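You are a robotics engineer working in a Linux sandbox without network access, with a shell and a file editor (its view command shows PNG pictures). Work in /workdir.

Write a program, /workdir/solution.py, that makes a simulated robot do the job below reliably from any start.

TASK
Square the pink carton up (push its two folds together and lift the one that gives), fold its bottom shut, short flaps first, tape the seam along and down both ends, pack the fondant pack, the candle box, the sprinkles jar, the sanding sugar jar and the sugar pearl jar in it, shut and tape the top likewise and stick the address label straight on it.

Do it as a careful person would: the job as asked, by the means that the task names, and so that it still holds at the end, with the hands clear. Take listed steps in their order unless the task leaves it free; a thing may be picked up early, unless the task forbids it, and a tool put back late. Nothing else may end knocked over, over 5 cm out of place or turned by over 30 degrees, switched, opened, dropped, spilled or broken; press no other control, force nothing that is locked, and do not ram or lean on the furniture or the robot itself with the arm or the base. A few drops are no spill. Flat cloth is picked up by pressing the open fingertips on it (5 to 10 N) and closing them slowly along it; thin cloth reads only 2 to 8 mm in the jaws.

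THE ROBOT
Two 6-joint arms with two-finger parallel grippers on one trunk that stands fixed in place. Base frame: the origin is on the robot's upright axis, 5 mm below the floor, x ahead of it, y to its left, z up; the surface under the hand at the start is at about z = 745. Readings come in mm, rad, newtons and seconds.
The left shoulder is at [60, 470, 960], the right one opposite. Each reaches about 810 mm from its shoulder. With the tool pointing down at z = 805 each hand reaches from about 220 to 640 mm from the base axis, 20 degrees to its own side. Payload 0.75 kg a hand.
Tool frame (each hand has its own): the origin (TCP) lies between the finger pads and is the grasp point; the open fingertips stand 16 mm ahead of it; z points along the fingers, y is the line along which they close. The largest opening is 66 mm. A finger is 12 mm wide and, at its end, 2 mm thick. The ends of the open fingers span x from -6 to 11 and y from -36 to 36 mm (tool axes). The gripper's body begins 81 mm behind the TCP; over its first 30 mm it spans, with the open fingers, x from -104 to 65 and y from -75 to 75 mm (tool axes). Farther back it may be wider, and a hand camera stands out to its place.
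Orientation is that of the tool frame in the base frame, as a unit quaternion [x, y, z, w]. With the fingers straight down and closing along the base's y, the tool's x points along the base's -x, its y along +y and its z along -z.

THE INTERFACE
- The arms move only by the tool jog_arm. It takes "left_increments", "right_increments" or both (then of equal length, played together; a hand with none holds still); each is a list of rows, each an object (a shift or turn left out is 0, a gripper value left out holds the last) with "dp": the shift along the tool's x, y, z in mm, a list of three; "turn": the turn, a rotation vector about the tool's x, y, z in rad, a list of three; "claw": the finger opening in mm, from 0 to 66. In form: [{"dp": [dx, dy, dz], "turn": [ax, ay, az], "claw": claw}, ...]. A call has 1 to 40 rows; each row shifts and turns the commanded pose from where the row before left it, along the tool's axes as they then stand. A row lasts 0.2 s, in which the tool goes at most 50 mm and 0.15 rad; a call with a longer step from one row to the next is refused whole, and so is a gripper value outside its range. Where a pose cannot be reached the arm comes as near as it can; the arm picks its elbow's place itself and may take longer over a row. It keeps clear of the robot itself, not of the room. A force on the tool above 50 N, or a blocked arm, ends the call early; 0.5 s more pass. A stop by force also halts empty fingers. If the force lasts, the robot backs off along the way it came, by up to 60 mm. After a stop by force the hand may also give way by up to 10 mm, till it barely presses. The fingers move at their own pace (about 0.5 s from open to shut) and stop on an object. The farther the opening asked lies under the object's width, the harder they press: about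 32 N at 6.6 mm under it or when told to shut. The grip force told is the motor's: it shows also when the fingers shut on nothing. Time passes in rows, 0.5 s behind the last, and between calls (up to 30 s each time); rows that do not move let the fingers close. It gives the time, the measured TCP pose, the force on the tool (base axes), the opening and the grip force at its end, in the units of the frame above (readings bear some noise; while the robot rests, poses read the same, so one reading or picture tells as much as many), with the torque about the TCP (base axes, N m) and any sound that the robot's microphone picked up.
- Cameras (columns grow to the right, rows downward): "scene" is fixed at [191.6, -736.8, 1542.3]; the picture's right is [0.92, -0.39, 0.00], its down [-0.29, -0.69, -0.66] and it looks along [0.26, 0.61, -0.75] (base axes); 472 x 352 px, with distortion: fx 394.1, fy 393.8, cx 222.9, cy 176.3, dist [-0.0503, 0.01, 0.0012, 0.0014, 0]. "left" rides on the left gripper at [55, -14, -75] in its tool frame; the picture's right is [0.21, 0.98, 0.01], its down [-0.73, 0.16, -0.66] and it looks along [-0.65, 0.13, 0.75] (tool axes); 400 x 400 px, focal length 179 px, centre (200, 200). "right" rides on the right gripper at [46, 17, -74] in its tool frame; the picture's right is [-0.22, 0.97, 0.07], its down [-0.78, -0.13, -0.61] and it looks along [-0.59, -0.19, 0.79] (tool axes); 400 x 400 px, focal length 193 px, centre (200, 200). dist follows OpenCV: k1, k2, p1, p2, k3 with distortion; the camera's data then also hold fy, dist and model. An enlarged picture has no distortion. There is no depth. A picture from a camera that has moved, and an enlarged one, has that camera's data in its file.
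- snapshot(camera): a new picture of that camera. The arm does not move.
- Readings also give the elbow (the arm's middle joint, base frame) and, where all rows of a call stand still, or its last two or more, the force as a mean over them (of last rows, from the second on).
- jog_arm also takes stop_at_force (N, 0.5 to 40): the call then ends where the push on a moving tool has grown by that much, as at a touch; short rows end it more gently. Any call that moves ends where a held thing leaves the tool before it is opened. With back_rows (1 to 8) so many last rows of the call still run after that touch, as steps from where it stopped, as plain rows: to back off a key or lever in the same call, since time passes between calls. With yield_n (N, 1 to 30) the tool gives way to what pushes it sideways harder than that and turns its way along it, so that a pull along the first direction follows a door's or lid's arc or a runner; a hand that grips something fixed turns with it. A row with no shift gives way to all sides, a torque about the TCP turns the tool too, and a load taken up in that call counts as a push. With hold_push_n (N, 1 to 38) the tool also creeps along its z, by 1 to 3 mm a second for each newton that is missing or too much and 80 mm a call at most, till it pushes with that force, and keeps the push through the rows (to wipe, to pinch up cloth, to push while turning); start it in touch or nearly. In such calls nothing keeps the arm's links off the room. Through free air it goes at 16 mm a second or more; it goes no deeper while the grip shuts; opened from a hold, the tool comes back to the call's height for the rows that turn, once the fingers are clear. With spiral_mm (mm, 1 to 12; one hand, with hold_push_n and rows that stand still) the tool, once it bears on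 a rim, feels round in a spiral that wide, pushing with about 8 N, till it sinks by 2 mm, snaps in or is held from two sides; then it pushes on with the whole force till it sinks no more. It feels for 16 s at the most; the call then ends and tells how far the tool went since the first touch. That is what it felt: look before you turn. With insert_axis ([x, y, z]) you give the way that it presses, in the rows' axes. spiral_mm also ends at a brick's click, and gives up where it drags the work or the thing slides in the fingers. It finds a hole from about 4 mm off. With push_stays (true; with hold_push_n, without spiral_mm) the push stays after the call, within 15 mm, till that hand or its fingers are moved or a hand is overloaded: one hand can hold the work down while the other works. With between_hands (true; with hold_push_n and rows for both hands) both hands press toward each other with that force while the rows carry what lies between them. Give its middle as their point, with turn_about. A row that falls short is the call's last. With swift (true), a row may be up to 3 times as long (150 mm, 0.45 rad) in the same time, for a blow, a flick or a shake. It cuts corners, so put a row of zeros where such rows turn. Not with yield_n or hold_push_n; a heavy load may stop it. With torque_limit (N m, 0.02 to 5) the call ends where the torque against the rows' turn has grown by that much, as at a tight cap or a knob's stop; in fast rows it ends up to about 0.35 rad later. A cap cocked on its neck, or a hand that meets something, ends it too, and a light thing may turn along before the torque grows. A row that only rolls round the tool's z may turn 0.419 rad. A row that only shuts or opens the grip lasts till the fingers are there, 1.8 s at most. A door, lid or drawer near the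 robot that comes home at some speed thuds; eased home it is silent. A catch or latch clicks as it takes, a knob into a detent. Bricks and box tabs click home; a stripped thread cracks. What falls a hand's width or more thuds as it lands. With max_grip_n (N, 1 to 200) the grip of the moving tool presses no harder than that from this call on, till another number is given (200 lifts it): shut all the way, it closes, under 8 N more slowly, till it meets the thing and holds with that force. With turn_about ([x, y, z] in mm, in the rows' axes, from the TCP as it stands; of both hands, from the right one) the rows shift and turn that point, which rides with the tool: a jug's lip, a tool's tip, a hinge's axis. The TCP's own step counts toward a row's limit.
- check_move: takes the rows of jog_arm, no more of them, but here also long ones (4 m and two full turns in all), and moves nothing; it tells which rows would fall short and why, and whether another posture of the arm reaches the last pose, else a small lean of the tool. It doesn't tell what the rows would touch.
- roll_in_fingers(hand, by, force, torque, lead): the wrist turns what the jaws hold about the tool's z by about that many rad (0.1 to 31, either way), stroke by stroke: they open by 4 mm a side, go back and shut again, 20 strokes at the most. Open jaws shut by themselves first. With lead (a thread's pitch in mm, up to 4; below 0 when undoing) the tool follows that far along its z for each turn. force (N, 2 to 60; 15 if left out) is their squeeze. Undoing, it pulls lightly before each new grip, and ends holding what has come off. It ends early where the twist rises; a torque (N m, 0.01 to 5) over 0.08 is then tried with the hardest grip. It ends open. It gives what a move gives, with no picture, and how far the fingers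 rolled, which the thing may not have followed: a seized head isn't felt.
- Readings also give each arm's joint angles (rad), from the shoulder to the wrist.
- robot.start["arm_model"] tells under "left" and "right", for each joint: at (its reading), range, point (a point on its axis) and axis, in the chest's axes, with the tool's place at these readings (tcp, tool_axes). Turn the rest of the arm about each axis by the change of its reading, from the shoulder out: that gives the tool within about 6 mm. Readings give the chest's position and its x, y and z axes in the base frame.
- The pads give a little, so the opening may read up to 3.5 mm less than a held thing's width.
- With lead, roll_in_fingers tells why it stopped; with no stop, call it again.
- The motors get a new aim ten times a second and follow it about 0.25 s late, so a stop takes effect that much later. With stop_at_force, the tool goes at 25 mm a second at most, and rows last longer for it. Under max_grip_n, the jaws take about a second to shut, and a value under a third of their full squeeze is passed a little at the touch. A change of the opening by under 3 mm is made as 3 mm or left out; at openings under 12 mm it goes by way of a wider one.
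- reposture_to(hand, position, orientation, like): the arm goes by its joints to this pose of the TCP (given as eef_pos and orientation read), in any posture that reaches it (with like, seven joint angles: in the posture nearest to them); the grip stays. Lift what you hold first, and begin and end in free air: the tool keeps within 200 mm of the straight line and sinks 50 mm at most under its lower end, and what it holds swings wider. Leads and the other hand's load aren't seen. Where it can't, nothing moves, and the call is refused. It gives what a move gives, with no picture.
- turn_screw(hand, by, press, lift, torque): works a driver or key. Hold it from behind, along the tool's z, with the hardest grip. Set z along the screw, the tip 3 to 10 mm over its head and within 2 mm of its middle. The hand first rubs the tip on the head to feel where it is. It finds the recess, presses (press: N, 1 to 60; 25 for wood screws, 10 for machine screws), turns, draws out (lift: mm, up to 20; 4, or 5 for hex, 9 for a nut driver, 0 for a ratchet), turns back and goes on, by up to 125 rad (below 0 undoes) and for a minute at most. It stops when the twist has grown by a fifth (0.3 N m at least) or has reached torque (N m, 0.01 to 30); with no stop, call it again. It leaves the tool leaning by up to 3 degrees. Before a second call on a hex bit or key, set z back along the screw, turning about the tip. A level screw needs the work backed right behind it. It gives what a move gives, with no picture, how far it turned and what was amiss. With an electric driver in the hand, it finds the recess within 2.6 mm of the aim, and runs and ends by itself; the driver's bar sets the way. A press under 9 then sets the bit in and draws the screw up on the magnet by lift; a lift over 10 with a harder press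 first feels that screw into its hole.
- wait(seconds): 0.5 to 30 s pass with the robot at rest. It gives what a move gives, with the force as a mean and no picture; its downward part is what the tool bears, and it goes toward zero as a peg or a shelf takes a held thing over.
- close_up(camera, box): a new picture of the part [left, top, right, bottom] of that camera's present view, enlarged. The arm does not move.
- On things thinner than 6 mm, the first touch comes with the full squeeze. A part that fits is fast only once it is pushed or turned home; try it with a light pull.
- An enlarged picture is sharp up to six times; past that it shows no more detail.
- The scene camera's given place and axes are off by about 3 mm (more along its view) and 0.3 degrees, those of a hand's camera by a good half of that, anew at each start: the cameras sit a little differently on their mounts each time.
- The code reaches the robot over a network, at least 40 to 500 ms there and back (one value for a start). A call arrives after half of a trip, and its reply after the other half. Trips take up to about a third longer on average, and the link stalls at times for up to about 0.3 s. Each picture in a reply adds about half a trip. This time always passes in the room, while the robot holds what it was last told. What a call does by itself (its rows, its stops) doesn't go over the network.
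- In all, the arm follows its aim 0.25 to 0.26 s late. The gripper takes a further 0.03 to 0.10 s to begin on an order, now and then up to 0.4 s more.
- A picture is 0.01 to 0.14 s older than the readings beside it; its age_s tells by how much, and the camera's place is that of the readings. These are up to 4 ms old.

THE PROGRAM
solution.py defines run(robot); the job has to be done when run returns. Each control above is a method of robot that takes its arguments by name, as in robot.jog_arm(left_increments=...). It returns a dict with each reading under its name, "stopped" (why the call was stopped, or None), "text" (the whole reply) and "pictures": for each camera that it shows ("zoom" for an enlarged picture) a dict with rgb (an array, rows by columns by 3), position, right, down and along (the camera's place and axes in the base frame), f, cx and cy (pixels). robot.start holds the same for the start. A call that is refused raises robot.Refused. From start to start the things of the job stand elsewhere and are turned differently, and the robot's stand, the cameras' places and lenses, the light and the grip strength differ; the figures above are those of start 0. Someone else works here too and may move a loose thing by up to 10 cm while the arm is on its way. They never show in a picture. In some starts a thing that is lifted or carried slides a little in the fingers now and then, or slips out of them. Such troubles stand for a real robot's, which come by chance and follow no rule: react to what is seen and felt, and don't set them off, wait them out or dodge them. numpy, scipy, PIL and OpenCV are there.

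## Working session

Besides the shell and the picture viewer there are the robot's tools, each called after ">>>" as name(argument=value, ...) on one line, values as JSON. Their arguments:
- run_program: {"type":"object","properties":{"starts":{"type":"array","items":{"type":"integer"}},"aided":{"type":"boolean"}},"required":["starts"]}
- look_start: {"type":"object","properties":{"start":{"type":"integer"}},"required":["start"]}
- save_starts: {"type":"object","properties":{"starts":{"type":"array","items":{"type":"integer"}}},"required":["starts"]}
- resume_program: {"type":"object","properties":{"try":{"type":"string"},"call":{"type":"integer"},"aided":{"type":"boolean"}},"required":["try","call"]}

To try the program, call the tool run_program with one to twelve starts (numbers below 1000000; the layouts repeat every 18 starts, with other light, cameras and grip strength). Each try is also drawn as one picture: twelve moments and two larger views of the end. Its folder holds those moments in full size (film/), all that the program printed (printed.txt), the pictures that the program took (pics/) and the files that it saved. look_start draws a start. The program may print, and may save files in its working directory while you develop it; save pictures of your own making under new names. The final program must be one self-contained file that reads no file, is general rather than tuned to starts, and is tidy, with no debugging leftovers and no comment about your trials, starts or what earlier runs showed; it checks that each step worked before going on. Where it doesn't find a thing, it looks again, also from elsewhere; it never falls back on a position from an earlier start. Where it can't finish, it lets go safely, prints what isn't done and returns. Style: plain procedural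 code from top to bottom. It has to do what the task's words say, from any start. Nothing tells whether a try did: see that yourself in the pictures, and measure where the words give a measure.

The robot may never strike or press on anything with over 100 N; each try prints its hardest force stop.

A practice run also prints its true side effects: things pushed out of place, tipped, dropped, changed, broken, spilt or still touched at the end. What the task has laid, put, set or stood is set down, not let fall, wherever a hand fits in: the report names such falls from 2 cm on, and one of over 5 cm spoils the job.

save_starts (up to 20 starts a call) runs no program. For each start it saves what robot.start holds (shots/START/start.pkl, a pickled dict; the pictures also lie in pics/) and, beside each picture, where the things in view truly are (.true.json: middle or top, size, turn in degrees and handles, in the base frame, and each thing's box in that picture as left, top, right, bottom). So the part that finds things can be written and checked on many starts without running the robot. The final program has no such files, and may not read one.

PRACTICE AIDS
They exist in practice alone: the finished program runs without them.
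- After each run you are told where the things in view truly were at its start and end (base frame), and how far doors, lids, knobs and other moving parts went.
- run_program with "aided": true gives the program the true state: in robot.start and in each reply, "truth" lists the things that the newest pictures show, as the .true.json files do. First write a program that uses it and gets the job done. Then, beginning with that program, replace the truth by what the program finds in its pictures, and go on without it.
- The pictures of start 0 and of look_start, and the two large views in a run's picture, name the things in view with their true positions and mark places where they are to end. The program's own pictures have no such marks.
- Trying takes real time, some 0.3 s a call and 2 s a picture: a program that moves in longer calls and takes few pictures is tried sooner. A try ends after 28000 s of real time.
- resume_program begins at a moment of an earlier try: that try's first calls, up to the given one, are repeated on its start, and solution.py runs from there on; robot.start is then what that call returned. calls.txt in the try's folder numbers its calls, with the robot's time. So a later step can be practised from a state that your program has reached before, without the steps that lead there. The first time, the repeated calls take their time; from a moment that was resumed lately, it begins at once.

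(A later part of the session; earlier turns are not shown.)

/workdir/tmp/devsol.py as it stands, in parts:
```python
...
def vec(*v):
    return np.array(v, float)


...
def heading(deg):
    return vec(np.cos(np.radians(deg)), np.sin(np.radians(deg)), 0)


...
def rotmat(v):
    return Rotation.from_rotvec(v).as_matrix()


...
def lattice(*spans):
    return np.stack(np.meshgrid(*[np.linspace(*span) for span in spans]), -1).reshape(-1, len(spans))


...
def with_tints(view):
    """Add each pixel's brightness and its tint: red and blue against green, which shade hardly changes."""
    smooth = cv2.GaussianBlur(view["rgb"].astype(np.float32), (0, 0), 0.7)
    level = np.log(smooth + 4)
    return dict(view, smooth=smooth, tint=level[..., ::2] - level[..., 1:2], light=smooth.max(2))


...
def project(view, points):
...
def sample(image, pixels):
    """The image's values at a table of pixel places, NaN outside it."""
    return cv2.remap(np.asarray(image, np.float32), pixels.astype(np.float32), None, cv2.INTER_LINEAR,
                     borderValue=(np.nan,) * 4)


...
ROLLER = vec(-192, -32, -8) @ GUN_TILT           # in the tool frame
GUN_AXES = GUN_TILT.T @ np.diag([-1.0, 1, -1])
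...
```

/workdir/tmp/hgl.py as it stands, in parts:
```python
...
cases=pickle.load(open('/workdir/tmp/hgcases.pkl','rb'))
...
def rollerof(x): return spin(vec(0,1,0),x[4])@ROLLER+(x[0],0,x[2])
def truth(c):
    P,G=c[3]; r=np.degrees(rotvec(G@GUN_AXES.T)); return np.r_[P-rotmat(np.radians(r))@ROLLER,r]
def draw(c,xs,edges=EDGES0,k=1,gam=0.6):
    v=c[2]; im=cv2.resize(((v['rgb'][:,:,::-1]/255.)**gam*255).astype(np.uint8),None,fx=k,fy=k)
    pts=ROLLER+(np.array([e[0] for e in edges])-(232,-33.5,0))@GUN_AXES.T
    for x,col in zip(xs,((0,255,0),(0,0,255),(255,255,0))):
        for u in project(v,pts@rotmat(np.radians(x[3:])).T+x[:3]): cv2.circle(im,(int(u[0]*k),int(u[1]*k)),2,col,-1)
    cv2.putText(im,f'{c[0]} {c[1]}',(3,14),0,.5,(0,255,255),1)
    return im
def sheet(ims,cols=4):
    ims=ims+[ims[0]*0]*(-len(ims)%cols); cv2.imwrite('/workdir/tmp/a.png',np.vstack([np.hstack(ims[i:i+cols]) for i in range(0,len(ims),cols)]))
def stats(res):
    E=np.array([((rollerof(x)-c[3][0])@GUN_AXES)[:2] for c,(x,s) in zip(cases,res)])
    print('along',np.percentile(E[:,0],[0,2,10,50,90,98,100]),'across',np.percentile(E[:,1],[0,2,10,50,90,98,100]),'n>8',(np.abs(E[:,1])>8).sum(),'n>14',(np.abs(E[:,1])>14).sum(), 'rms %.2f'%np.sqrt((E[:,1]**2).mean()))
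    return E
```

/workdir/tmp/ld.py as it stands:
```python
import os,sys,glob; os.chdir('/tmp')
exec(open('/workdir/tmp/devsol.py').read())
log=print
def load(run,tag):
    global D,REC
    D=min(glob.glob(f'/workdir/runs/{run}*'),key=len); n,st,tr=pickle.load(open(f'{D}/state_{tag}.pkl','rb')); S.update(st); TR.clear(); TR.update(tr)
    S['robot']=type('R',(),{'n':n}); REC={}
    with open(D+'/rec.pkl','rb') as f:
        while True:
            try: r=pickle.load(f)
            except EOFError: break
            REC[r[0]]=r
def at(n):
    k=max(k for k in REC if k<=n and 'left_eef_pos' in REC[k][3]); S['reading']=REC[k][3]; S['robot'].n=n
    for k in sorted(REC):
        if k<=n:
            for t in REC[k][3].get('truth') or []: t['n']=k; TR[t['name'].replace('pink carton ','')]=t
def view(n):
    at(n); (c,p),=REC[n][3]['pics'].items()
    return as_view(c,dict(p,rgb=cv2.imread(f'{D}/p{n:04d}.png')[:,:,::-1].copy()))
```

View /workdir/tmp/a.png

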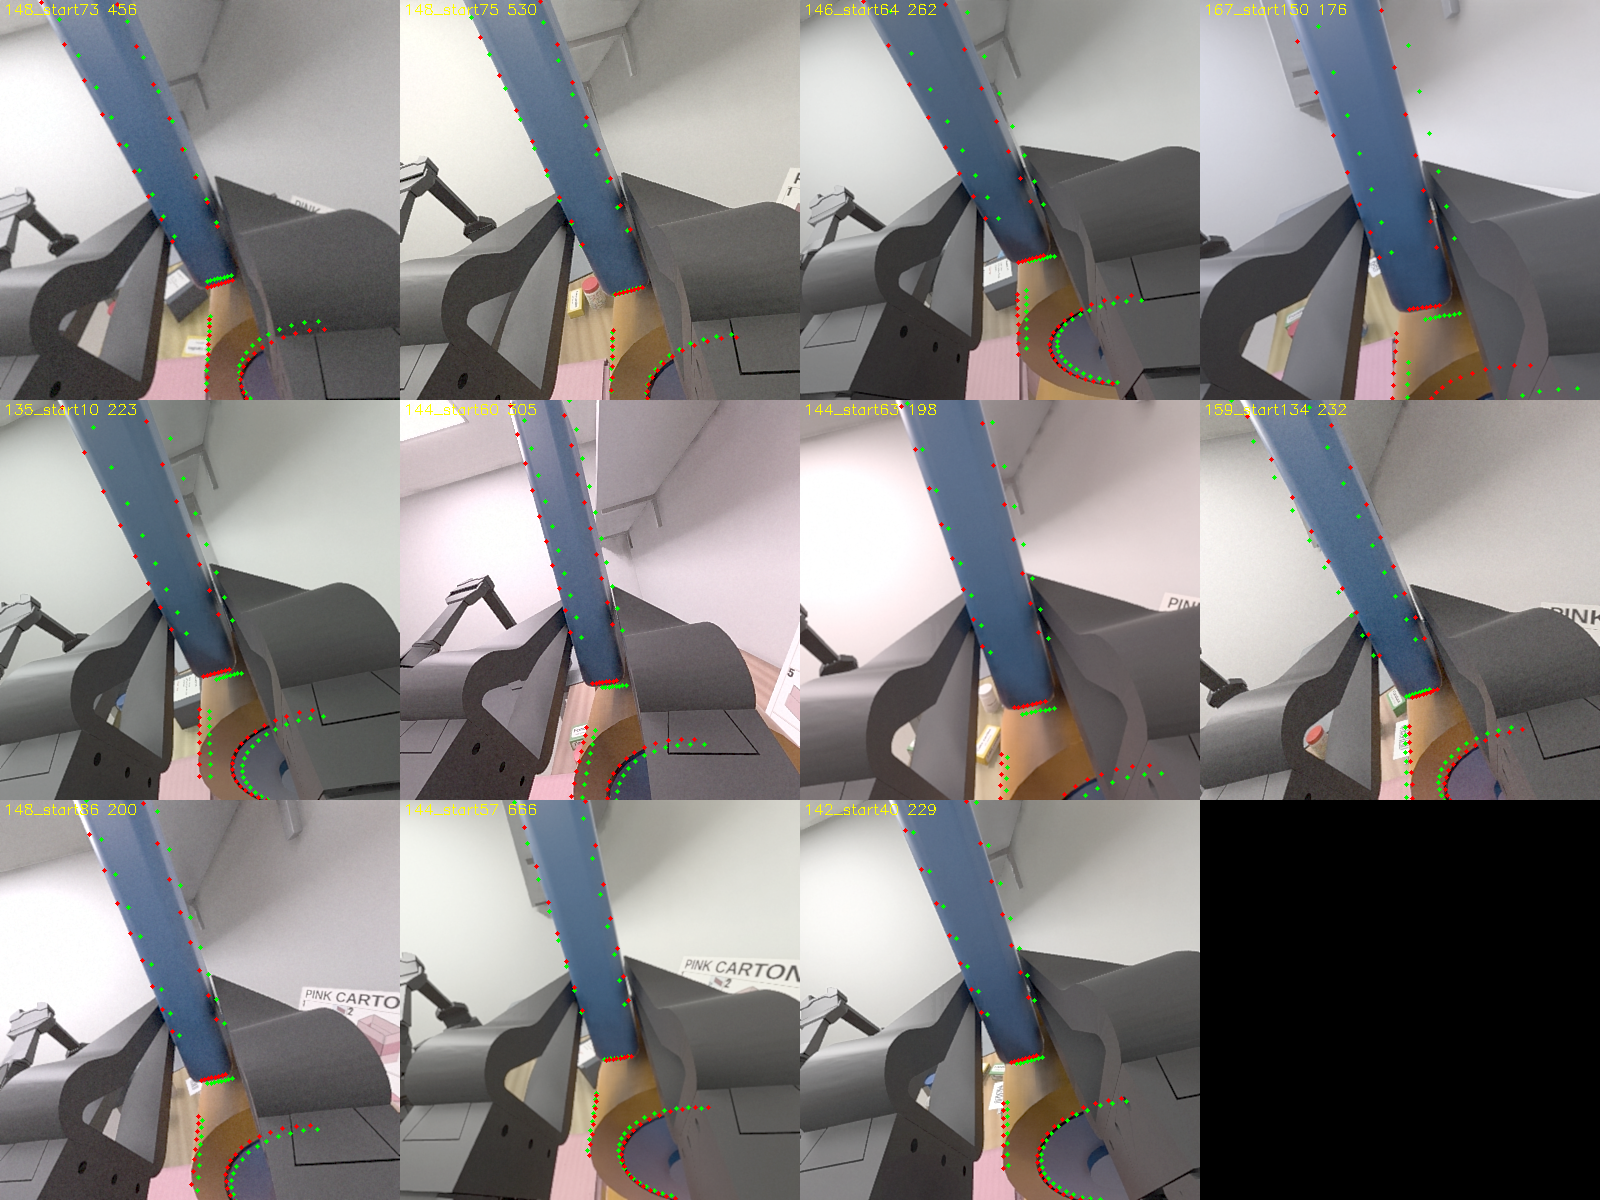

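```bash
cd /workdir && sed -i 's/@GUN_AXES)\[:2\] for c/@GUN_AXES)[::2] for c/' tmp/hgl.py && cat > tmp/hg1.py <<'EOF'
exec(open('/workdir/tmp/hgl.py').read())
res=pickle.load(open('/workdir/tmp/hgres0.pkl','rb'))
E=stats(res); seen=set(); ims=[]
for i in np.argsort(-np.abs(E[:,1]))[:70]:
    c=cases[i]
    if c[0].split('_')[1] not in seen and len(ims)<12: seen.add(c[0].split('_')[1]); ims.append(draw(c,[truth(c),res[i][0]])); print(i,c[0],c[1],E[i],res[i][0],round(res[i][1]),truth(c),c[2]['f'],c[2]['eye'])
sheet(ims)
T=np.array([truth(c) for c in cases]); X=np.array([r[0] for r in res]); print('twist err',np.percentile(X[:,5]-T[:,5],[0,2,10,50,90,98,100]))
EOF
python3 tmp/hg1.py
```

```text
along [-8.8 -6.5 -5.3 -3.5 -1.   0.8  4.2] across [-35.  -24.1  -3.1   2.1   5.7  10.2  11.6] n>8 25 n>14 11 rms 6.32
283 167_start150 176 [ -2.6 -35. ] [-7.3 -0.4  2.6 -0.8 10.4 -2.8] 20 [-5.1  4.7 -0.4  1.4  1.  -4. ] 206.8 [ 44.7   9.8 -65.1]
94 144_start56 313 [-3.7 11.6] [ 4.4 -0.7  2.8  0.1 -1.1  0.4] 23 [-1.1  1.8  6.9  0.1  0.7  0.6] 196.3 [ 45.7  15.2 -69.5]
227 148_start80 230 [-4.7 11.5] [ 4.7 -0.6  0.8 -0.3 -1.4  0. ] 24 [-0.7 -4.7  3.3  0.   0.8 -0.2] 204.9 [ 48.8  10.1 -76.8]
172 148_start73 211 [-2.6 10.5] [ 2.8 -0.8  2.6  1.4 -2.5 -0.1] 26 [-0.2 -1.   5.5  0.5 -0.4 -0.5] 176.7 [ 49.4  18.3 -69.5]
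195 148_start75 196 [-4.6 10.2] [ 5.6 -0.3  9.1  1.  -3.4 -0.3] 25 [ 0.7 -1.5 12.  -1.8 -2.  -1.7] 202.8 [ 50.7  15.7 -74. ]
27 131_start8 204 [-3.1 10.2] [ 3.9 -0.6  5.5 -0.2 -1.9 -0.2] 27 [ 1.3 -3.8  5.6 -0.3  0.7 -0.5] 184.1 [ 49.6   9.5 -70.4]
16 131_start16 186 [-2.9 10.1] [ 3.2 -0.8  1.5  0.1 -1.8  0.1] 27 [-0.4 -3.7  4.2 -0.7 -0.1 -0.5] 171.6 [ 48.4  13.6 -71.5]
252 148_start87 256 [-3.5  9.9] [ 2.5  1.   2.5 -0.6 -1.7 -1.3] 24 [-0.8 -2.   3.9 -1.2  0.3 -1.6] 177.7 [ 49.4   9.1 -73. ]
72 142_start43 704 [-1.1  9.6] [-0.1 -0.4  3.2  0.9 -3.7  0. ] 24 [-0.7  0.5  4.1  1.7 -0.8  0.5] 177.1 [ 45.8   8.7 -71.9]
58 135_start5 197 [-3.8  9.1] [ 3.9 -1.2  0.7 -0.1 -1.2 -0.2] 20 [ 0.2 -1.1  1.2 -1.9  0.6 -1.3] 206.0 [ 52.3   7.5 -71.5]
44 135_start24 278 [-5.4 -7.9] [ 4.  -0.6 -0.2 -1.   2.3 -0.7] 27 [-1.7  0.8 -0.9  2.2 -0.1  0.9] 179.9 [ 51.9  13.  -68.2]
250 148_start86 611 [-2.5 -7.2] [ 1.7  0.2 -2.   0.8  2.3 -1.4] 28 [-0.7  1.4 -1.5  1.6 -0.1 -0.6] 173.4 [ 52.5  19.3 -71. ]
twist err [-2.1 -1.3 -0.8  0.1  1.   1.5  1.9]
```

View /workdir/tmp/a.png

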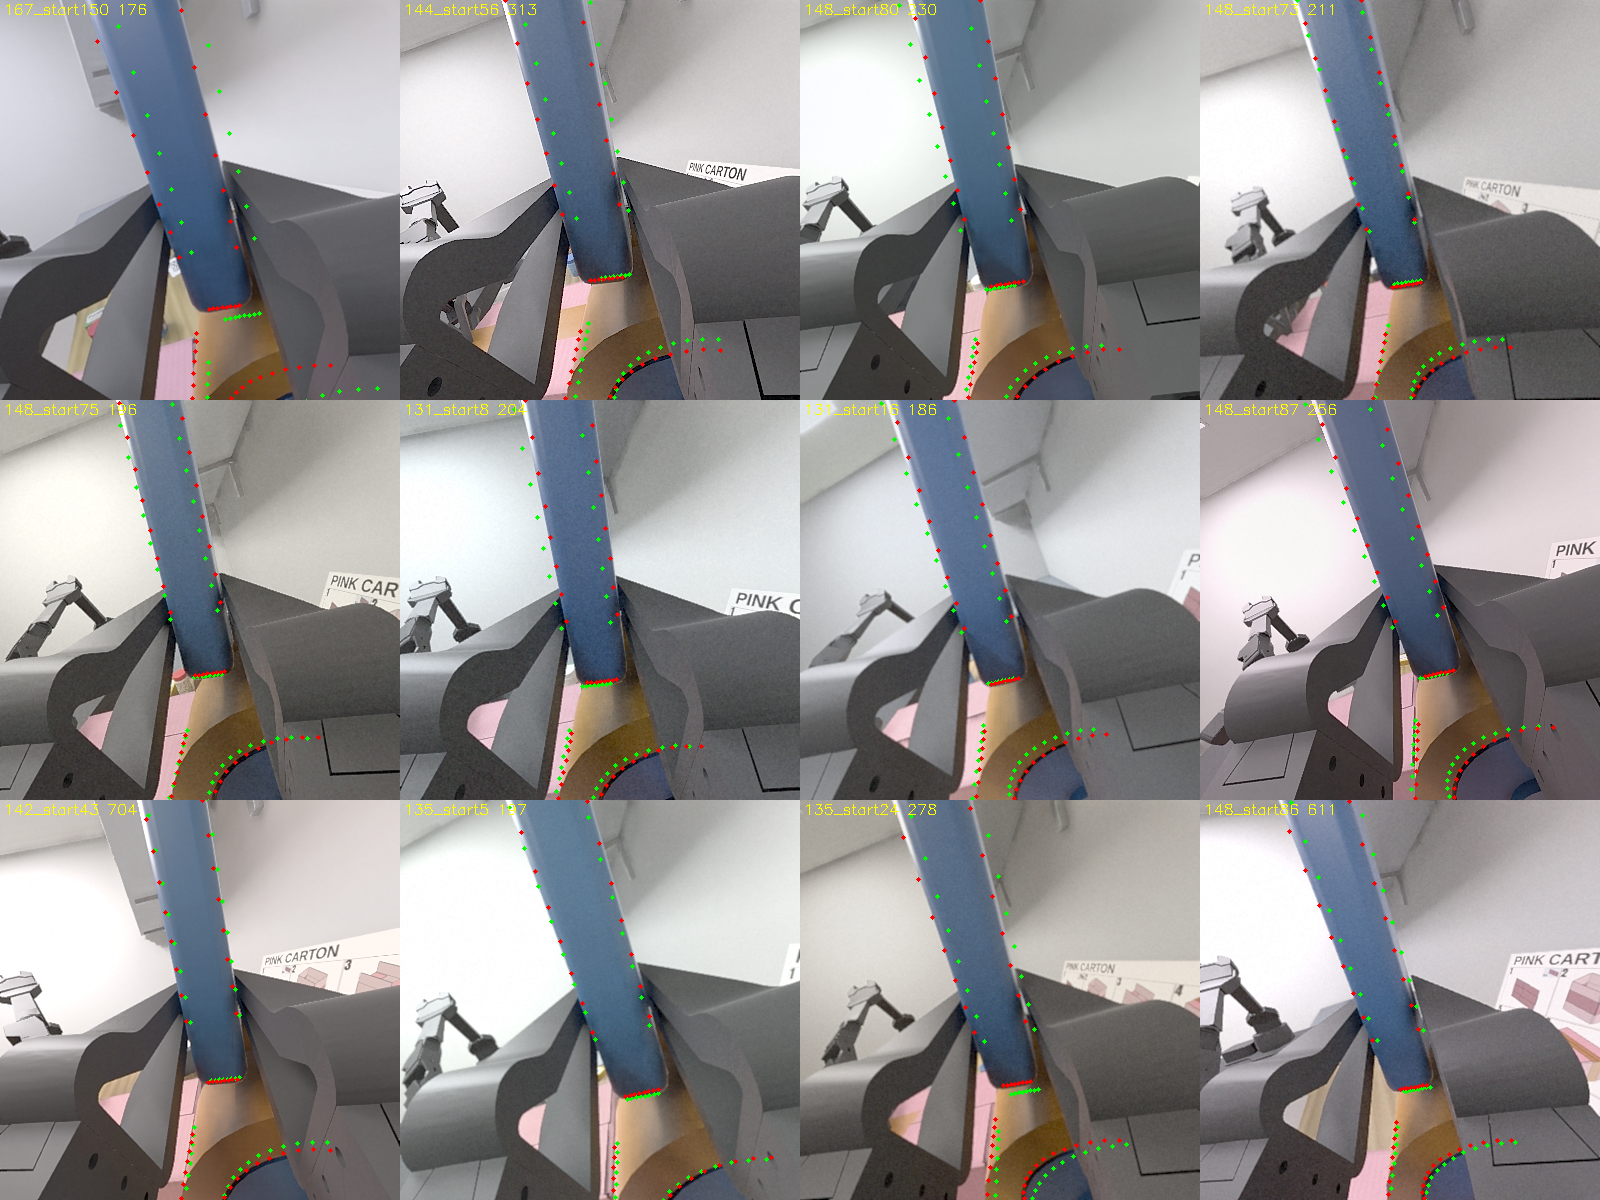

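```bash
cd /workdir && cat >> tmp/hgl.py <<'EOF'
def mk(hw=(10,10),hz=(11,11),end=72.5,hub=37.5,rim=0,side=-25):
    e=[([((x, hw[int(s>0)] * s, hz[int(s>0)]), (0, s, 0)) for x, s in lattice((-50, 45, 10), (-1, 1, 2))]),
       [((end, y, 11), (1, 0, 0)) for y in np.linspace(-6, 6, 8)],
       [((132, 27, 22) + hub * heading(deg), heading(deg)) for deg in range(170, 340, 8)],
       [((118, side, z), (0, 1, 0)) for z in np.linspace(-10, 25, 8)],
       [((132, 27, 22) + rim * heading(deg), -heading(deg)) for deg in range(200, 250, 6)] if rim else []]
    return sum(e,[]),np.concatenate([[i]*len(g) for i,g in enumerate(e)]).astype(int)
def est(view,edges,base,spread=vec(8, 1.5, 5, 1.5, 10, 5),seed=0,N=1500,gain=0.6):
    chance=np.random.default_rng(seed)
    points = ROLLER + (np.cumsum(edges, axis=1).reshape(-1, 3) - (232, -33.5, 0)) @ GUN_AXES.T
    best = chance.normal(size=(N, 6))
    for step in np.maximum(12 * 0.82 ** np.arange(18), 2.5):
        trials = chance.choice(best, N) + 0.9 * chance.multivariate_normal(np.zeros(6), np.cov(best.T), N)
        shifts, turns = np.hsplit(trials * spread, 2)
        pixels = project(view, points @ rotmat(np.radians(-turns)) + shifts[:, None])
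        at, warmer = pixels[:, ::2], pixels[:, 1::2] - pixels[:, ::2]
        warmer *= step / (np.linalg.norm(warmer, axis=2, keepdims=True) + 1e-6)
        warmth = cv2.GaussianBlur(view["tint"][..., 0] - view["tint"][..., 1], (0, 0), step / 2.5)
        scores = np.nansum(np.tanh((sample(warmth, at + warmer) - sample(warmth, at - warmer)) / gain-base), 1) - 0.15 * (trials ** 2).sum(1)
        best = trials[np.argsort(scores)[-N//30:]]
    return best.mean(0)*spread,scores.max()
res0=pickle.load(open('/workdir/tmp/hgres0.pkl','rb'))
def cropped(i):
    c=cases[i]; v=with_tints(c[2]); x=res0[i][0]
    if '150' in c[0]: return v
    P=ROLLER+((132,27,22)+37.5*heading(205)-(232,-33.5,0))@GUN_AXES.T
    row=int(project(v,rotmat(np.radians(x[3:]))@P+x[:3])[1])-4
    return dict(v,tint=v['tint'][:max(row,310)])
def zerr(i,x): return ((rollerof(x)-cases[i][3][0])@GUN_AXES)[2]
EOF
cat > tmp/hg2.py <<'EOF'
exec(open('/workdir/tmp/hgl.py').read())
from multiprocessing import Pool
cv2.setNumThreads(1)
idx=list(range(0,282,4)); i150=list(range(282,296))
def one(a):
    name,kw,base,kw2=a; e,g=mk(**kw); b=np.array(base)[g]; out=name
    for lab,ii,f in (('full',idx,lambda i:with_tints(cases[i][2])),('crop',idx,cropped),('150',i150,cropped)):
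        E=np.array([zerr(i,est(f(i),e,b,**kw2)[0]) for i in ii]); out+=f' | {lab} mean {E.mean():.1f} sd {E.std():.1f} max {np.abs(E).max():.0f}'
    print(out,flush=True)
V=[('now',{},(0,0,0,0,0),{}),('hub.7',{},(0,0,.7,0,0),{}),('hub1.2',{},(0,0,1.2,0,0),{}),('hub1+rim54',dict(rim=54),(0,0,1,0,0),{}),('hub1+rim52',dict(rim=52),(0,0,1,0,0),{}),('all.3',{},(.3,.3,.3,.3,0),{}),('hub1,sp7',{},(0,0,1,0,0),dict(spread=vec(8,1.5,5,1.5,6,5))),('hub1+rim56',dict(rim=56),(0,0,1,0,0),{})]
with Pool(2) as p: p.map(one,V,1)
EOF
OMP_NUM_THREADS=1 python3 tmp/hg2.py
```

```text
hub.7 | full mean 3.9 sd 3.5 max 11 | crop mean 4.2 sd 8.7 max 25 | 150 mean -6.2 sd 7.5 max 20
now | full mean 1.4 sd 3.7 max 10 | crop mean -25.3 sd 12.4 max 48 | 150 mean -18.0 sd 11.5 max 35
hub1.2 | full mean 7.8 sd 15.0 max 100 | crop mean 4.7 sd 8.9 max 25 | 150 mean 0.1 sd 10.5 max 22
hub1+rim54 | full mean 4.0 sd 2.9 max 11 | crop mean 6.1 sd 9.1 max 25 | 150 mean -1.2 sd 5.4 max 8
hub1+rim52 | full mean 6.9 sd 4.1 max 15 | crop mean 1.7 sd 7.4 max 25 | 150 mean -5.8 sd 7.0 max 18
all.3 | full mean 2.9 sd 3.3 max 12 | crop mean -0.6 sd 13.4 max 36 | 150 mean -10.6 sd 8.8 max 23
hub1,sp7 | full mean 4.9 sd 3.4 max 12 | crop mean 4.1 sd 8.0 max 28 | 150 mean 0.8 sd 11.7 max 22
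hub1+rim56 | full mean 2.8 sd 4.0 max 12 | crop mean 10.7 sd 12.7 max 39 | 150 mean 8.0 sd 12.0 max 25
```

```bash
cd /workdir && python3 - <<'EOF'
s=open('tmp/hg2.py').read()
a=s.index('V=['); b=s.index('with Pool')
s=s[:a]+'''V=[]
for rim in (53,54):
  for b in (.5,.7):
    V.append((f'rim{rim} b{b}',dict(rim=rim),(0,0,b,0,0),{}))
for hw,hz in (((10,10),(9,5)),((10,10),(11,0)),((10.5,10.5),(9,9)),((10.4,10.4),(11,11)),((9.6,9.6),(11,11)),((11,11),(7,7))):
    V.append((f'rim53.5 b.6 {hw} {hz}',dict(rim=53.5,hw=hw,hz=hz),(0,0,.6,0,0),{}))
for end in (70.5,74.5): V.append((f'end {end}',dict(rim=53.5,end=end),(0,0,.6,0,0),{}))
for side in (-24,-26): V.append((f'side {side}',dict(rim=53.5,side=side),(0,0,.6,0,0),{}))
for hub in (38.3,36.7): V.append((f'hub {hub}',dict(rim=53.5,hub=hub),(0,0,.6,0,0),{}))
V.append(('sp7',dict(rim=53.5),(0,0,.6,0,0),dict(spread=vec(8,1.5,5,1.5,7,5))))
V.append(('all.5',dict(rim=53.5),(.5,.5,.5,.5,0),{}))
'''+s[b:]
open('tmp/hg2.py','w').write(s)
EOF
OMP_NUM_THREADS=1 python3 tmp/hg2.py
```

```text
rim53 b0.5 | full mean 4.5 sd 3.7 max 14 | crop mean 0.0 sd 8.0 max 22 | 150 mean -4.3 sd 6.0 max 16
rim53 b0.7 | full mean 5.2 sd 3.6 max 14 | crop mean 2.9 sd 8.2 max 19 | 150 mean -4.7 sd 5.6 max 16
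rim54 b0.5 | full mean 2.9 sd 3.2 max 10 | crop mean 3.6 sd 9.5 max 21 | 150 mean -3.9 sd 4.2 max 11
rim54 b0.7 | full mean 3.3 sd 2.9 max 10 | crop mean 5.2 sd 8.7 max 22 | 150 mean -3.5 sd 3.6 max 11
rim53.5 b.6 (10, 10) (9, 5) | full mean 3.3 sd 3.0 max 10 | crop mean 2.7 sd 7.6 max 17 | 150 mean -6.7 sd 7.0 max 20
rim53.5 b.6 (10, 10) (11, 0) | full mean 5.4 sd 3.5 max 15 | crop mean 8.9 sd 8.1 max 21 | 150 mean -4.8 sd 7.7 max 20
rim53.5 b.6 (10.5, 10.5) (9, 9) | full mean 5.1 sd 3.5 max 11 | crop mean 5.3 sd 8.8 max 23 | 150 mean -2.9 sd 3.6 max 11
rim53.5 b.6 (10.4, 10.4) (11, 11) | full mean 5.9 sd 3.5 max 12 | crop mean 6.6 sd 8.9 max 28 | 150 mean -2.3 sd 4.6 max 12
rim53.5 b.6 (9.6, 9.6) (11, 11) | full mean 2.6 sd 3.1 max 11 | crop mean -0.1 sd 7.5 max 19 | 150 mean -7.6 sd 6.0 max 18
rim53.5 b.6 (11, 11) (7, 7) | full mean 5.9 sd 3.5 max 16 | crop mean 8.3 sd 9.1 max 26 | 150 mean -1.5 sd 2.9 max 6
end 70.5 | full mean 1.5 sd 3.5 max 10 | crop mean -6.1 sd 6.6 max 21 | 150 mean -8.4 sd 4.6 max 17
end 74.5 | full mean 5.9 sd 3.1 max 13 | crop mean 12.4 sd 8.8 max 37 | 150 mean 5.9 sd 5.3 max 15
side -24 | full mean 4.5 sd 3.2 max 13 | crop mean 3.5 sd 8.1 max 19 | 150 mean -3.8 sd 4.3 max 12
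side -26 | full mean 3.7 sd 3.2 max 11 | crop mean 2.4 sd 8.5 max 18 | 150 mean -4.8 sd 4.7 max 16
hub 38.3 | full mean 6.0 sd 3.9 max 15 | crop mean 4.9 sd 7.8 max 19 | 150 mean -1.9 sd 3.8 max 9
hub 36.7 | full mean 1.6 sd 3.6 max 9 | crop mean 1.6 sd 8.6 max 21 | 150 mean -5.4 sd 4.2 max 13
sp7 | full mean 4.0 sd 3.1 max 11 | crop mean 2.6 sd 7.9 max 21 | 150 mean -3.9 sd 5.0 max 12
all.5 | full mean 3.3 sd 2.9 max 11 | crop mean 7.1 sd 7.1 max 20 | 150 mean -2.5 sd 3.2 max 9
```

```bash
cd /workdir && python3 - <<'EOF'
s=open('tmp/hg2.py').read()
a=s.index('V=['); b=s.index('with Pool')
s=s[:a]+'''V=[]
for end in (71.5,72.5):
  for name,b in (('uni.5',(.5,)*5),('uni.35',(.35,)*5),('all.5',(.5,.5,.5,.5,0)),('hub.7',(0,0,.7,0,0))):
    V.append((f'{name} end{end}',dict(rim=54,hub=37,end=end),b,{}))
'''+s[b:]
open('tmp/hg2.py','w').write(s)
EOF
OMP_NUM_THREADS=1 python3 tmp/hg2.py
```

```text
uni.35 end71.5 | full mean -0.3 sd 3.2 max 9 | crop mean 3.5 sd 8.0 max 19 | 150 mean -6.5 sd 4.5 max 13
uni.5 end71.5 | full mean 0.2 sd 3.0 max 9 | crop mean 5.1 sd 8.1 max 19 | 150 mean -6.3 sd 3.5 max 13
all.5 end71.5 | full mean 0.1 sd 3.0 max 8 | crop mean 3.3 sd 8.2 max 20 | 150 mean -7.2 sd 3.6 max 13
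hub.7 end71.5 | full mean 0.9 sd 3.3 max 9 | crop mean -0.1 sd 8.8 max 20 | 150 mean -6.1 sd 4.3 max 12
uni.5 end72.5 | full mean 1.6 sd 2.7 max 7 | crop mean 11.2 sd 9.6 max 42 | 150 mean 1.0 sd 5.9 max 14
uni.35 end72.5 | full mean 1.0 sd 3.0 max 7 | crop mean 8.7 sd 8.0 max 25 | 150 mean -2.7 sd 3.9 max 9
all.5 end72.5 | full mean 1.7 sd 2.8 max 7 | crop mean 8.6 sd 8.4 max 26 | 150 mean -1.1 sd 5.9 max 15
hub.7 end72.5 | full mean 1.7 sd 3.2 max 8 | crop mean 4.0 sd 9.0 max 22 | 150 mean -4.3 sd 5.0 max 12
```

```bash
cd /workdir && cat src/flaps.py src/run.py src/room.py
```

```text
# ---------------------------------------------------------------- the flaps

def flap_hinge(box, flap):
    """The way out of the carton at an upper flap, the way along its hinge, the hinge's middle and its length."""
    C, a, m = box
    return {"near": (-a, m, C - 111.5 * a - 3.5 * UP, 146), "far": (a, m, C + 111.5 * a - 3.5 * UP, 146),
            "left": (m, a, C + 76.5 * m, 220), "right": (-m, a, C - 76.5 * m, 220)}[flap]


def on_flap(box, flap, angle, radius, R, along=0.0, face=1, press=0.0, claw=0, finger=0):
    """A way point with the fingertips on a flap that is folded in by `angle`, on its outer (1) or inner (-1) face.

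    `along` is the place along the hinge, ahead or to the left; `finger` picks one fingertip of an open hand."""
    out, side, hinge, _ = flap_hinge(box, flap)
    s, c = np.sin(np.radians(angle)), np.cos(np.radians(angle))
    normal = face * (c * out + s * UP)
    tip = hinge + along * side + radius * (c * UP - s * out) + 3 * normal
    return way(tip - R @ vec(0, finger * (claw / 2 + 1), TIP), R, claw, -press * normal)


def raised(point, by):
    return dict(point, p=point["p"] + (by * UP if np.isscalar(by) else by), push=None)


def pushing(point, push):
    return dict(point, push=np.r_[push, 0, 0, 0])


def slant(direction, pitch):
    return unit(direction) * np.cos(np.radians(pitch)) - UP * np.sin(np.radians(pitch))


def hooked(direction):
    """Tool axes that slant down in that direction with one finger above the other, so that its pad faces downward."""
    return aim(slant(direction, 48), x=np.cross(UP, direction))


def set_carton(within=9, aside=0):
    """Draw the standing carton by its right flap to the work place, or so far to the right of it."""
    goal = S["work"] - (0, aside, 0)
    for attempt in range(6):
        box = C, a, m = see_carton()
        shift_by, turn_by = (goal - C) * (1, 1, 0), wrap(S["yaw"] - bearing(a))
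        if max(np.linalg.norm(shift_by), 2.6 * abs(turn_by)) < within + 1.5 * attempt:
            return box
        fold, swing = min(S["standing"][7], 0), []
        p = C - 76.5 * m + 55 * spin(a, -fold) @ UP
        for t in np.linspace(0, 1, 6):
            Q = spin(UP, turn_by * t)
            swing.append(way(C + shift_by * t + Q @ (p - C), Q @ spin(a, -fold) @ aim((0.3 * (Q @ a)[0] + fold / 80) * a - UP, x=-a)))
        before, after = [raised(point, -65 * point["R"][:, 2]) for point in (swing[0], swing[-1])]
        travel(right=onto("right", dict(before, claw=60), *swing))
        move(right=[swing[0], way(claw=0), way()] + swing + [way(), way(claw=40), way(), after], speed=80, turn=0.08)
        stand_back(["right"])
        S["standing"][:3] = *goal[:2], S["yaw"]
    raise Failed("the carton could not be set in its place")


def splay(flap, most):
    """Bend an upper flap so many degrees outward with one hand, while the other one holds the carton by a short flap."""
    box = _, a, m = carton_box()
    hand, other = HANDS if flap in ("left", "near") else HANDS[::-1]
    held = "far" if flap == "near" else "near"
    out, _, _, length = flap_hinge(box, flap)
    R = {"left": aim(0.4 * a - m - UP, x=-UP), "right": aim(0.6 * m - UP, x=-UP)}
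    arc = [on_flap(box, flap, angle, radius, R[hand], -50 * (flap in HANDS), -1, press) for angle, radius, press in
           ((25, 70, 0), (10, 55, 0), (-0.3 * most, 48, 2), (-0.6 * most, 48, 3),
            (-0.8 * most, 48, 4), (-most, 48, 5), (-0.5 * most, 52, 0))]
    angle = S["standing"][4 + FLAPS.index(held)]
    if angle > -15:
        grip = on_flap(box, held, angle, 48, aim(-0.8 * SIDE[other] * m - UP, x=-SIDE[other] * m), 15 * SIDE[other], 0, 0, 40)
        off = raised(grip, -70 * grip["R"][:, 2])
    else:
        grip, off = on_flap(box, held, angle, 14, R[other], face=-1), on_flap(box, held, 15, 70, R[other])
    travel(**{hand: [onto(hand, raised(arc[0], 45), *arc), arc[0]], other: [onto(other, raised(off, 30), grip), off]})
    move(**{other: [grip, way(claw=0), way()]}, speed=80)
    move(**{hand: arc[1:-1], other: [pushing(way(), -press * out * length / 220) for press in (3.5, 3.5, 2.5, 1.5)]}, speed=70)
    rep(); peek(carton_box()[0], 240)
    move(**{hand: [arc[-1], raised(arc[-1], 70)], other: [way(), way(claw=off["claw"]), off, raised(off, 30)]}, speed=100)
    S["folds"][FLAPS.index(flap)] = -0.5 * most
    stand_back()


def open_top():
    """Bend all four upper flaps outward till they stay clear of the gripper."""
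    for _ in range(10):
        set_carton()
        upright = [flap for flap in ("left", "right", "near", "far") if S["standing"][4 + FLAPS.index(flap)] > -30]
        if not upright:
            return
        splay(upright[0], 100 if upright[0] in HANDS else 85)
    raise Failed("the top flaps do not stay open")


def erect():
    """Set the carton in its place, and stand the long flaps up: they may lean a little outward, but not inward."""
    for beyond in (10, 12, 16, 20, 25, 30, 35, None):
        box = _, _, m = set_carton(9 if S["height"] > 150 else 14)
        folds = S["standing"][[5, 7]]
        inward, outward = (folds > 2) & (S["height"] < 150), folds < (-13, -24)
        if beyond is None or not (inward | outward).any():
            return box
        if inward.any():
            splay(HANDS[folds.argmax()], 14 + beyond)
            continue
        arcs = {hand: [on_flap(box, hand, angle, radius, aim(-SIDE[hand] * m - 0.45 * UP, x=-UP), press=press, claw=50)
                       for angle, radius, press in ((-75, 100, 0), (-55, 55, 1), (-25, 55, 3), (farthest, 55, 4), (-40, 60, 0))]
                for hand, farthest in zip(HANDS, np.where(outward, beyond, 8))}
        travel(**{hand: [onto(hand, raised(arc[0], 90), *arc), arc[0]] for hand, arc in arcs.items()})
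        move(**{hand: arc[1:] + [raised(arc[-1], 130)] for hand, arc in arcs.items()}, speed=70)
        S["folds"][[1, 3]] = -12
        stand_back()


def fold_far_flap():
    """Hold the carton by its near flap, draw the far one in, and take that end's edge between the right fingers."""
    box = _, a, m = S["box"] = erect()
    start, R = min(S["standing"][4], S["standing"][6], 0) - 5, aim(-0.8 * m - UP, x=-m)
    gather = ((start - 20, 65 - start / 2, 0), (start, 58, 0.5), (0, 55, 1))
    hold = [on_flap(box, "near", angle, radius, R, 15, 1, press, 50, 1) for angle, radius, press in gather]
    hold.append(on_flap(box, "near", 3, 55, R, 15))
    pull = [on_flap(box, "far", angle, radius, aim(np.interp(angle, (-40, 75), (0.5, 0)) * m - UP, x=m), -8, 1, press, 50, 1)
            for angle, radius, press in gather + ((25, 58, 2), (50, 58, 3), (80, 54, 4), (110, 50, 4))]
    travel(left=[onto("left", raised(hold[0], 50), *hold), hold[0]], right=[onto("right", raised(pull[0], 50), *pull), pull[0]])
    move(left=hold[1:] + [way()] * 3, right=pull[1:3], speed=60)
    move(left=[pushing(hold[-1], press * a) for press in (2, 2.5, 1.5, 0)], right=pull[3:], speed=60)
    tips(); peek(carton_box()[0], 240)
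    if sum(SIDE[hand] * (aimed(hand)[0] - pose(hand)[0]) @ a for hand in HANDS) > 25:
        raise Failed("the far flap does not fold in")
    move(right=[raised(pull[-1], 80), astride(12, 66, 56), astride(14, 0, 56)], speed=80)
    if S["height"] > 150:
        move(right=[astride(16, -30, 60, 4), astride(8, -30, 19, 4)] + [astride(8, -30, 19, 4)] * 10, speed=60)
        tips(); peek(carton_box()[0], 240)
        move(right=[astride(16, -26, 48), astride(20, -16, 48, 1)], speed=40)      # nearly level, the flap keeps the carton square
    else:
        move(right=[astride(16, -20, 60, 12), astride(20, -20, 48, 12)], speed=60)
    tips(); peek(carton_box()[0], 240); mark('far')
    travel(left=[way(claw=40), way(), way(hold[-1]["p"] - 60 * R[:, 2])])


def astride(inside, height, claw, press=0):
    """A way point with one of the right fingers outside the far wall and the other over the far flap."""
    C, a, m = S["box"]
    return way(C + (111.5 - inside) * a + (height + TIP - 3.5) * UP, aim(-UP, x=m), claw, -press * UP)


def fork(angle, radius, along, ahead, down, roll=0, claw=66):
    """A way point with one of the left fingers on the near flap and the other one outside the left flap."""
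    C, a, _ = S["box"]
    line = slant(a, np.interp(C[0] + S["height"], (450, 490), (34, 24)))      # steeper where the arms' platform is near
    R = spin(line, roll) @ aim(line, x=-UP)
    return pushing(on_flap(S["box"], "near", angle, radius, R, along, claw=claw, finger=-1), ahead * a - down * UP)


def rolled_fork():
    """Way points that fold the left flap halfway with the outer finger, so that it keeps the far flap down."""
    return [fork(95, 47, along, 0, 10, roll, claw)
            for along, roll, claw in ((22, 0, 66), (30, 15, 66), (30, 50, 66), (30, 75, 56), (30, 85, 50))]


def fold_near_flap():
    """Push the near flap in. The far one cannot be creased far in over the goods, so there it is held down."""
    aside = np.clip(38 - S["standing"][5], 30, 54)
    push = [fork(*step) for step in ((-25, 65, aside, 0, 0), (0, 62, aside, 2, 0), (25, 62, aside - 3, 3.5, 1),
                                     (50, 62, aside / 2 + 11, 3.5, 2), (75, 56, 25, 2, 4), (94, 48, 23, 1, 12))]
    travel(left=[onto("left", raised(push[0], 60), *push), push[0]])
    move(left=push[1:], speed=60)
    if S["height"] < 150:
        press_on("left", rolled_fork(), speed=40)
        move(left=pushing(way(), -10 * UP))
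    else:
        move(left=fork(94, 48, 15, 1, 14), speed=40)
    tips(); peek(S["box"][0], 240); mark('fork')
    move(right=[astride(16, -20, 60), astride(16, 10, 60), astride(16, 90, 60)], speed=80)


def fold_right_flap():
    """Fold the right flap over the short ones, and draw the left hand out as it comes down.

    The upper finger ends on the flap and the lower one at the wall, where it keeps the carton from sliding."""
    box = _, a, m = S["box"]
    arc = [on_flap(box, "right", angle, radius, hooked(m), -62, 1, press, 66, 1) for angle, radius, press in
           ((-35, 62, 0), (0, 53, 2), (25, 48, 4), (50, 42, 5), (65, 39, 6), (75, 39, 8), (90, 42, 12))]
    travel(right=[onto("right", raised(arc[0], 70), *arc), arc[0]])
    if S["height"] < 150:
        move(right=arc[1:-2], speed=60)
        rep(); peek(carton_box()[0], 240); mark('right')
        move(left=rolled_fork()[::-1], speed=40)
    else:       # the empty carton slides easily
        move(right=arc[1:-2], left=[pushing(way(), -back * m - 14 * UP) for back in (2, 3.5, 4, 3)], speed=60)
    rep(); peek(carton_box()[0], 240)
    p = aimed("left")[0]
    move(left=[way(p + 3 * UP - 15 * a, claw=66), way(p - 50 * a + 10 * UP), way(p - 75 * a + 28 * UP)], right=arc[-2:], speed=60)
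    travel(left=way(aimed("left")[0] + 60 * UP + 40 * m))
    S["folds"] = vec(90, 0, 90, 90)
    mark('out')


def fold_left_flap():
    box = _, a, _ = locate_carton()
    if S["standing"][[4, 6]].min() < 55:
        raise Failed("the short flaps did not stay under the long ones")
    start = S["standing"][5]
    fold = [on_flap(box, "left", angle, 58, hooked(spin(UP, -40) @ a), -80, 1, press) for angle, press in
            zip(np.r_[start - 35, np.linspace(start, 90, 5)], (0, 1, 3, 4, 5, 8))]
    travel(left=[onto("left", raised(fold[0], 70), *fold), fold[0]])
    move(left=fold[1:], speed=60)
    rep('crease')


def hold_seam(beyond):
    """Set the left finger so far beyond the seam that its pad holds both long flaps; the right hand holds them meanwhile."""
    S["folds"] = vec(90, 90, 90, 50)
    box = _, a, _ = see_carton()
    both = [on_flap(box, "right", angle, 46, aim(-UP, x=-a), 10, 1, press, 66, -1)
            for angle, press in ((15, 0), (45, 2), (70, 5), (90, 14))]
    travel(right=[onto("right", raised(both[0], 70), *both), both[0]])
    move(right=both[1:], speed=60)
    S["folds"][:] = 90
    box = _, a, _ = locate_carton()
    hold = on_flap(box, "left", 90, 76.5 + beyond, hooked(spin(UP, -40) @ a), -88, 1, 12, 66, 1)
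    travel(left=[way(), way(aimed("left")[0] + 35 * UP - 5 * a), raised(hold, 60 * UP - 14 * a), raised(hold, 20 * UP - 10 * a)], speed=80)
    travel(left=raised(hold, 10), speed=40)
    move(left=[raised(hold, 0), hold, hold], speed=40)
    rep('hold'); peek(carton_box()[0], 240)
    travel(right=[way(), raised(both[-1], 100)])


def shut_end():
    """Fold the upper flaps, the short ones first, and leave the left hand on the left one."""
    fold_far_flap()
    fold_near_flap()
    fold_right_flap()
    fold_left_flap()
    travel(right=[way()] + [way(aimed("right")[0] + up * UP - back * S["box"][2]) for up, back in ((30, 30), (90, 120))])


def hold_shut():
    """Get both long flaps under the left finger."""
    beyond = 7
    for _ in range(4):
        hold_seam(beyond)
        see_carton()
        left, right = S["standing"][[5, 7]]
        if min(left, right) > 70:
            return stand_back(["right"])
        beyond += 4 * np.sign(left - right)
        lift_left_hand()
        S["folds"] = vec(90, 50, 90, 50)
        fold_left_flap()
    raise Failed("the long flaps could not be held shut")


def lift_left_hand():
    p, (_, a, m) = aimed("left")[0], carton_box()
    travel(left=[way(), way(p + 25 * UP - 25 * a), way(p + 110 * UP - 40 * a + 60 * m)])


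# ---------------------------------------------------------------- the job

def retreat():
    """Ease off, set down what is held where it was taken from, and draw both hands back."""
    name, holder, p, R = S["held"] or (None,) * 4
    for hand in HANDS:
        take_stock(hand)
        restate(hand)
    for hand in HANDS:
        here, axes = aimed(hand)
        claw = None if hand == holder else min(opening(hand) + 30, 66)
        back = here + 10 * UP - (0 if hand == holder else 20) * axes[:, 2]
        try:
            move(**{hand: [way(claw=claw), way(back), aloft(hand, back, axes, 280 + 150 * (hand == holder and name == "gun"))]}, speed=80)
        except Failed:
            restate(hand)
    stand_back([hand for hand in HANDS if hand != holder])
    if S.pop("gun fell", False):
        recover_gun()
    elif name == "gun":
        return_gun()
    elif name:
        put(holder, name, [p], R, 240)
    stand_back()


def attempt(step, tries):
    """Do a step, anew after a mishap."""
    for left in reversed(range(tries)):
        try:
            return step()
        except Exception as why:
            log('RETRY', step.__name__, repr(why)[:200], where(why)); peek(vec(400, -165, 800), 330)
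            if "work" in S:
                retreat()
            if not left:
                raise


# Each step, and how often it may be tried.
STEPS = (("finding the things", survey, 1), ("squaring the carton up", open_carton, 3), ("standing it on end", stand_on_end, 3),
         ("folding its bottom", shut_end, 4), ("taping its bottom", tape_end, 1), ("turning it over", turn_over, 1),
         ("opening its top", open_top, 3), ("packing the goods", pack, 3), ("folding its top", shut_end, 4),
         ("taping its top", tape_end, 1), ("sticking the label on", stick_label, 1))


def run(robot):
    S.update(robot=robot, reading=robot.start)
    for i, (_, step, tries) in enumerate(STEPS):
        try:
            attempt(step, tries)
        except Exception as why:
            print(f"Stopped: {why}. Not done: {', '.join(name for name, _, _ in STEPS[i:])}.")
            return
    print("The carton is packed, taped and labelled.")


# ---------------------------------------------------------------- room for the hands

def block(centre, axes, size, round=False):
    return dict(centre=np.array(centre, float), axes=axes, size=np.array(size, float), round=round)


PLATFORM = block((0, 0, 783), np.eye(3), (356, 1200, 100))      # that the arms stand on


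def gaps(points, blocks):
    """The distance from each point to the nearest of the blocks, below zero inside one."""
    least = np.full(points.shape[:-1], 1000.0)
    for b in blocks:
        local = np.abs((points - b["centre"]) @ b["axes"])
        if b["round"]:
            local[..., 0], local[..., 1] = np.hypot(local[..., 0], local[..., 1]), 0
        out = local - b["size"] / 2
        least = np.minimum(least, np.linalg.norm(np.maximum(out, 0), axis=-1) + np.minimum(out.max(-1), 0))
    return least


def lattice(*spans):
    return np.stack(np.meshgrid(*[np.linspace(*span) for span in spans]), -1).reshape(-1, len(spans))


def footprint(thing):
    ring = np.array([heading(deg) for deg in range(0, 360, 15)])
    ring = ring / (1 if thing["round"] else np.abs(ring).max(1)[:, None])
    return thing["centre"] + (np.vstack([ring, ring + UP]) * thing["size"] / 2) @ thing["axes"].T


FINGERS = lattice((-1, 1, 3), (-1, 1, 2), (0, 1, 7)).T
GRIPPER = np.vstack([lattice((-25, 25, 2), (-75, 75, 9), (-111, -81, 3)), lattice((40, 65, 2), (-30, 30, 4), (-100, -70, 3)),
                     lattice((-111, -60, 4), (-21, 21, 3), (-140, -96, 3)), lattice((-35, 35, 3), (-35, 35, 3), (-200, -120, 4))])


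def hand_points(p, R, claw):
    u, v, t = FINGERS
    fingers = np.column_stack([u * (7 + 23 * t), v * (claw / 2 + 2 + 19 * np.minimum(1.8 * t, 1)), TIP - 97 * t])
    return p + np.vstack([fingers, GRIPPER]) @ R.T


def stretch(hand, p, R):
    return np.linalg.norm(p - HAND * R[:, 2] - vec(60, 470 * SIDE[hand], 960) - S["base"][hand])


def reaches(hand, *path, most=592):
    """Whether the arm gets along a path with room in its joints, its elbow and its wrist never straight."""
    if max(stretch(hand, w["p"], w["R"]) for w in path) > most:
        return False
    try:
        steps = course(hand, *path)
    except Failed:
        return False
    return joint_room(steps) > 0.08 and steps[:, 4].min() > 0.2


def obstacles(but=None):
    return [b for name, b in S["things"].items() if name != but] + S["carton blocks"] + [PLATFORM]
```

```bash
cd /workdir && ls -d runs/1[56]*_start* | sed 's/_start.*//' | uniq -c; ls runs/166_start149 runs/166_start149/pics | head -30; cat runs/166_start149/pics/$(ls runs/166_start149/pics | grep right.json | head -1); head -c 900 runs/166_start149/calls.txt; cat tmp/pc.py; ls shots | tr '\n' ' '
```

```text
      4 runs/150
      1 runs/151
      1 runs/152
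      1 runs/153
      1 runs/154
      1 runs/155
     12 runs/156
      1 runs/157
     12 runs/158
      3 runs/159
      1 runs/160
      1 runs/161
      1 runs/162
      1 runs/163
      1 runs/164
      1 runs/165
     12 runs/166
      1 runs/167
runs/166_start149:
calls.txt
film
film.png
pics
printed.txt
solution.py

runs/166_start149/pics:
000_left.json
000_left.png
000_right.json
000_right.png
000_scene.json
000_scene.png
003_left.json
003_left.png
004_right.json
004_right.png
005_scene.json
005_scene.png
007_left.json
007_left.png
008_right.json
008_right.png
011_left.json
011_left.png
012_right.json
012_right.png
015_left.json
{"position": [408.9, -362.4, 1095.0], "right": [0.2938, 0.9538, -0.0622], "down": [0.7735, -0.199, 0.6018], "along": [0.5616, -0.2249, -0.7963], "f": 211.1, "cx": 200.0, "cy": 200.0, "age_s": 0.024}1 0.8 s reposture_to
2 1.6 s reposture_to
3 1.6 s snapshot
4 1.8 s snapshot
5 1.9 s snapshot
6 3.8 s jog_arm
7 3.8 s snapshot
8 3.9 s snapshot
9 7.8 s jog_arm
10 7.9 s snapshot
11 8.0 s snapshot
12 13.6 s jog_arm
13 13.7 s snapshot
14 13.8 s snapshot
15 18.6 s jog_arm
16 18.6 s snapshot
17 18.7 s snapshot
18 23.4 s jog_arm
19 23.5 s snapshot
20 23.6 s snapshot
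21 27.4 s jog_arm
22 27.4 s snapshot
23 27.6 s snapshot
24 31.2 s jog_arm
25 31.3 s snapshot
26 31.4 s snapshot
27 37.0 s jog_arm
28 37.1 s snapshot
29 37.2 s snapshot
30 41.1 s jog_arm
31 41.1 s snapshot
32 41.3 s snapshot
33 45.5 s jog_arm
34 45.6 s snapshot
35 45.7 s snapshot
36 50.3 s jog_arm
37 50.3 s snapshot
38 50.4 s snapshot
39 50.6 s snapshot
40 64.7 s jog_arm
41 67.9 s jog_arm
42 70.8 s jog_arm
43 70.9 s snapshot
44 71.0 s snapshot
45 71.9 s jog_arm
46 73.3 s jog_arm
47 75.9 s jog_arm
48 77.1 s jog_arm
49 78.1 s jog_arm
import sys,glob,os
d='/workdir/runs/'+sys.argv[1]; a,b=int(sys.argv[2]),int(sys.argv[3])
P=sorted(glob.glob(d+'/pics/*.png'),key=lambda f:int(os.path.basename(f).split('_')[0])); P=[p for p in P if not os.path.basename(p).startswith('000_')]
i=0; out=[]; t0=0
for l in open(d+'/calls.txt'):
    w=l.split(); n=int(w[0]); t=float(w[1]); s=f"{n}:{w[3][:3]}{t-t0:.1f}"; t0=t
    if w[3] in('snapshot','close_up'): s=f"{n}<{os.path.basename(P[i])[:-4]}>"; i+=1
    if a<=n<=b: out.append(s)
print(' '.join(out))
0 1 10 11 12 13 14 15 16 17 2 3 4 5 6 7 8 9 
```

>>> save_starts(starts=[141,142,143,144,145,146,147,148,149,150,151,152])

```text
shots/141: start.pkl, pics/000_scene.true.json, pics/000_right.true.json, pics/000_left.true.json
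shots/142: start.pkl, pics/000_scene.true.json, pics/000_right.true.json, pics/000_left.true.json
shots/143: start.pkl, pics/000_scene.true.json, pics/000_right.true.json, pics/000_left.true.json
shots/144: start.pkl, pics/000_scene.true.json, pics/000_right.true.json, pics/000_left.true.json
shots/145: start.pkl, pics/000_scene.true.json, pics/000_right.true.json, pics/000_left.true.json
shots/146: start.pkl, pics/000_scene.true.json, pics/000_right.true.json, pics/000_left.true.json
shots/147: start.pkl, pics/000_scene.true.json, pics/000_right.true.json, pics/000_left.true.json
shots/148: start.pkl, pics/000_scene.true.json, pics/000_right.true.json, pics/000_left.true.json
shots/149: start.pkl, pics/000_scene.true.json, pics/000_right.true.json, pics/000_left.true.json
shots/150: start.pkl, pics/000_scene.true.json, pics/000_right.true.json, pics/000_left.true.json
shots/151: start.pkl, pics/000_scene.true.json, pics/000_right.true.json, pics/000_left.true.json
shots/152: start.pkl, pics/000_scene.true.json, pics/000_right.true.json, pics/000_left.true.json
```

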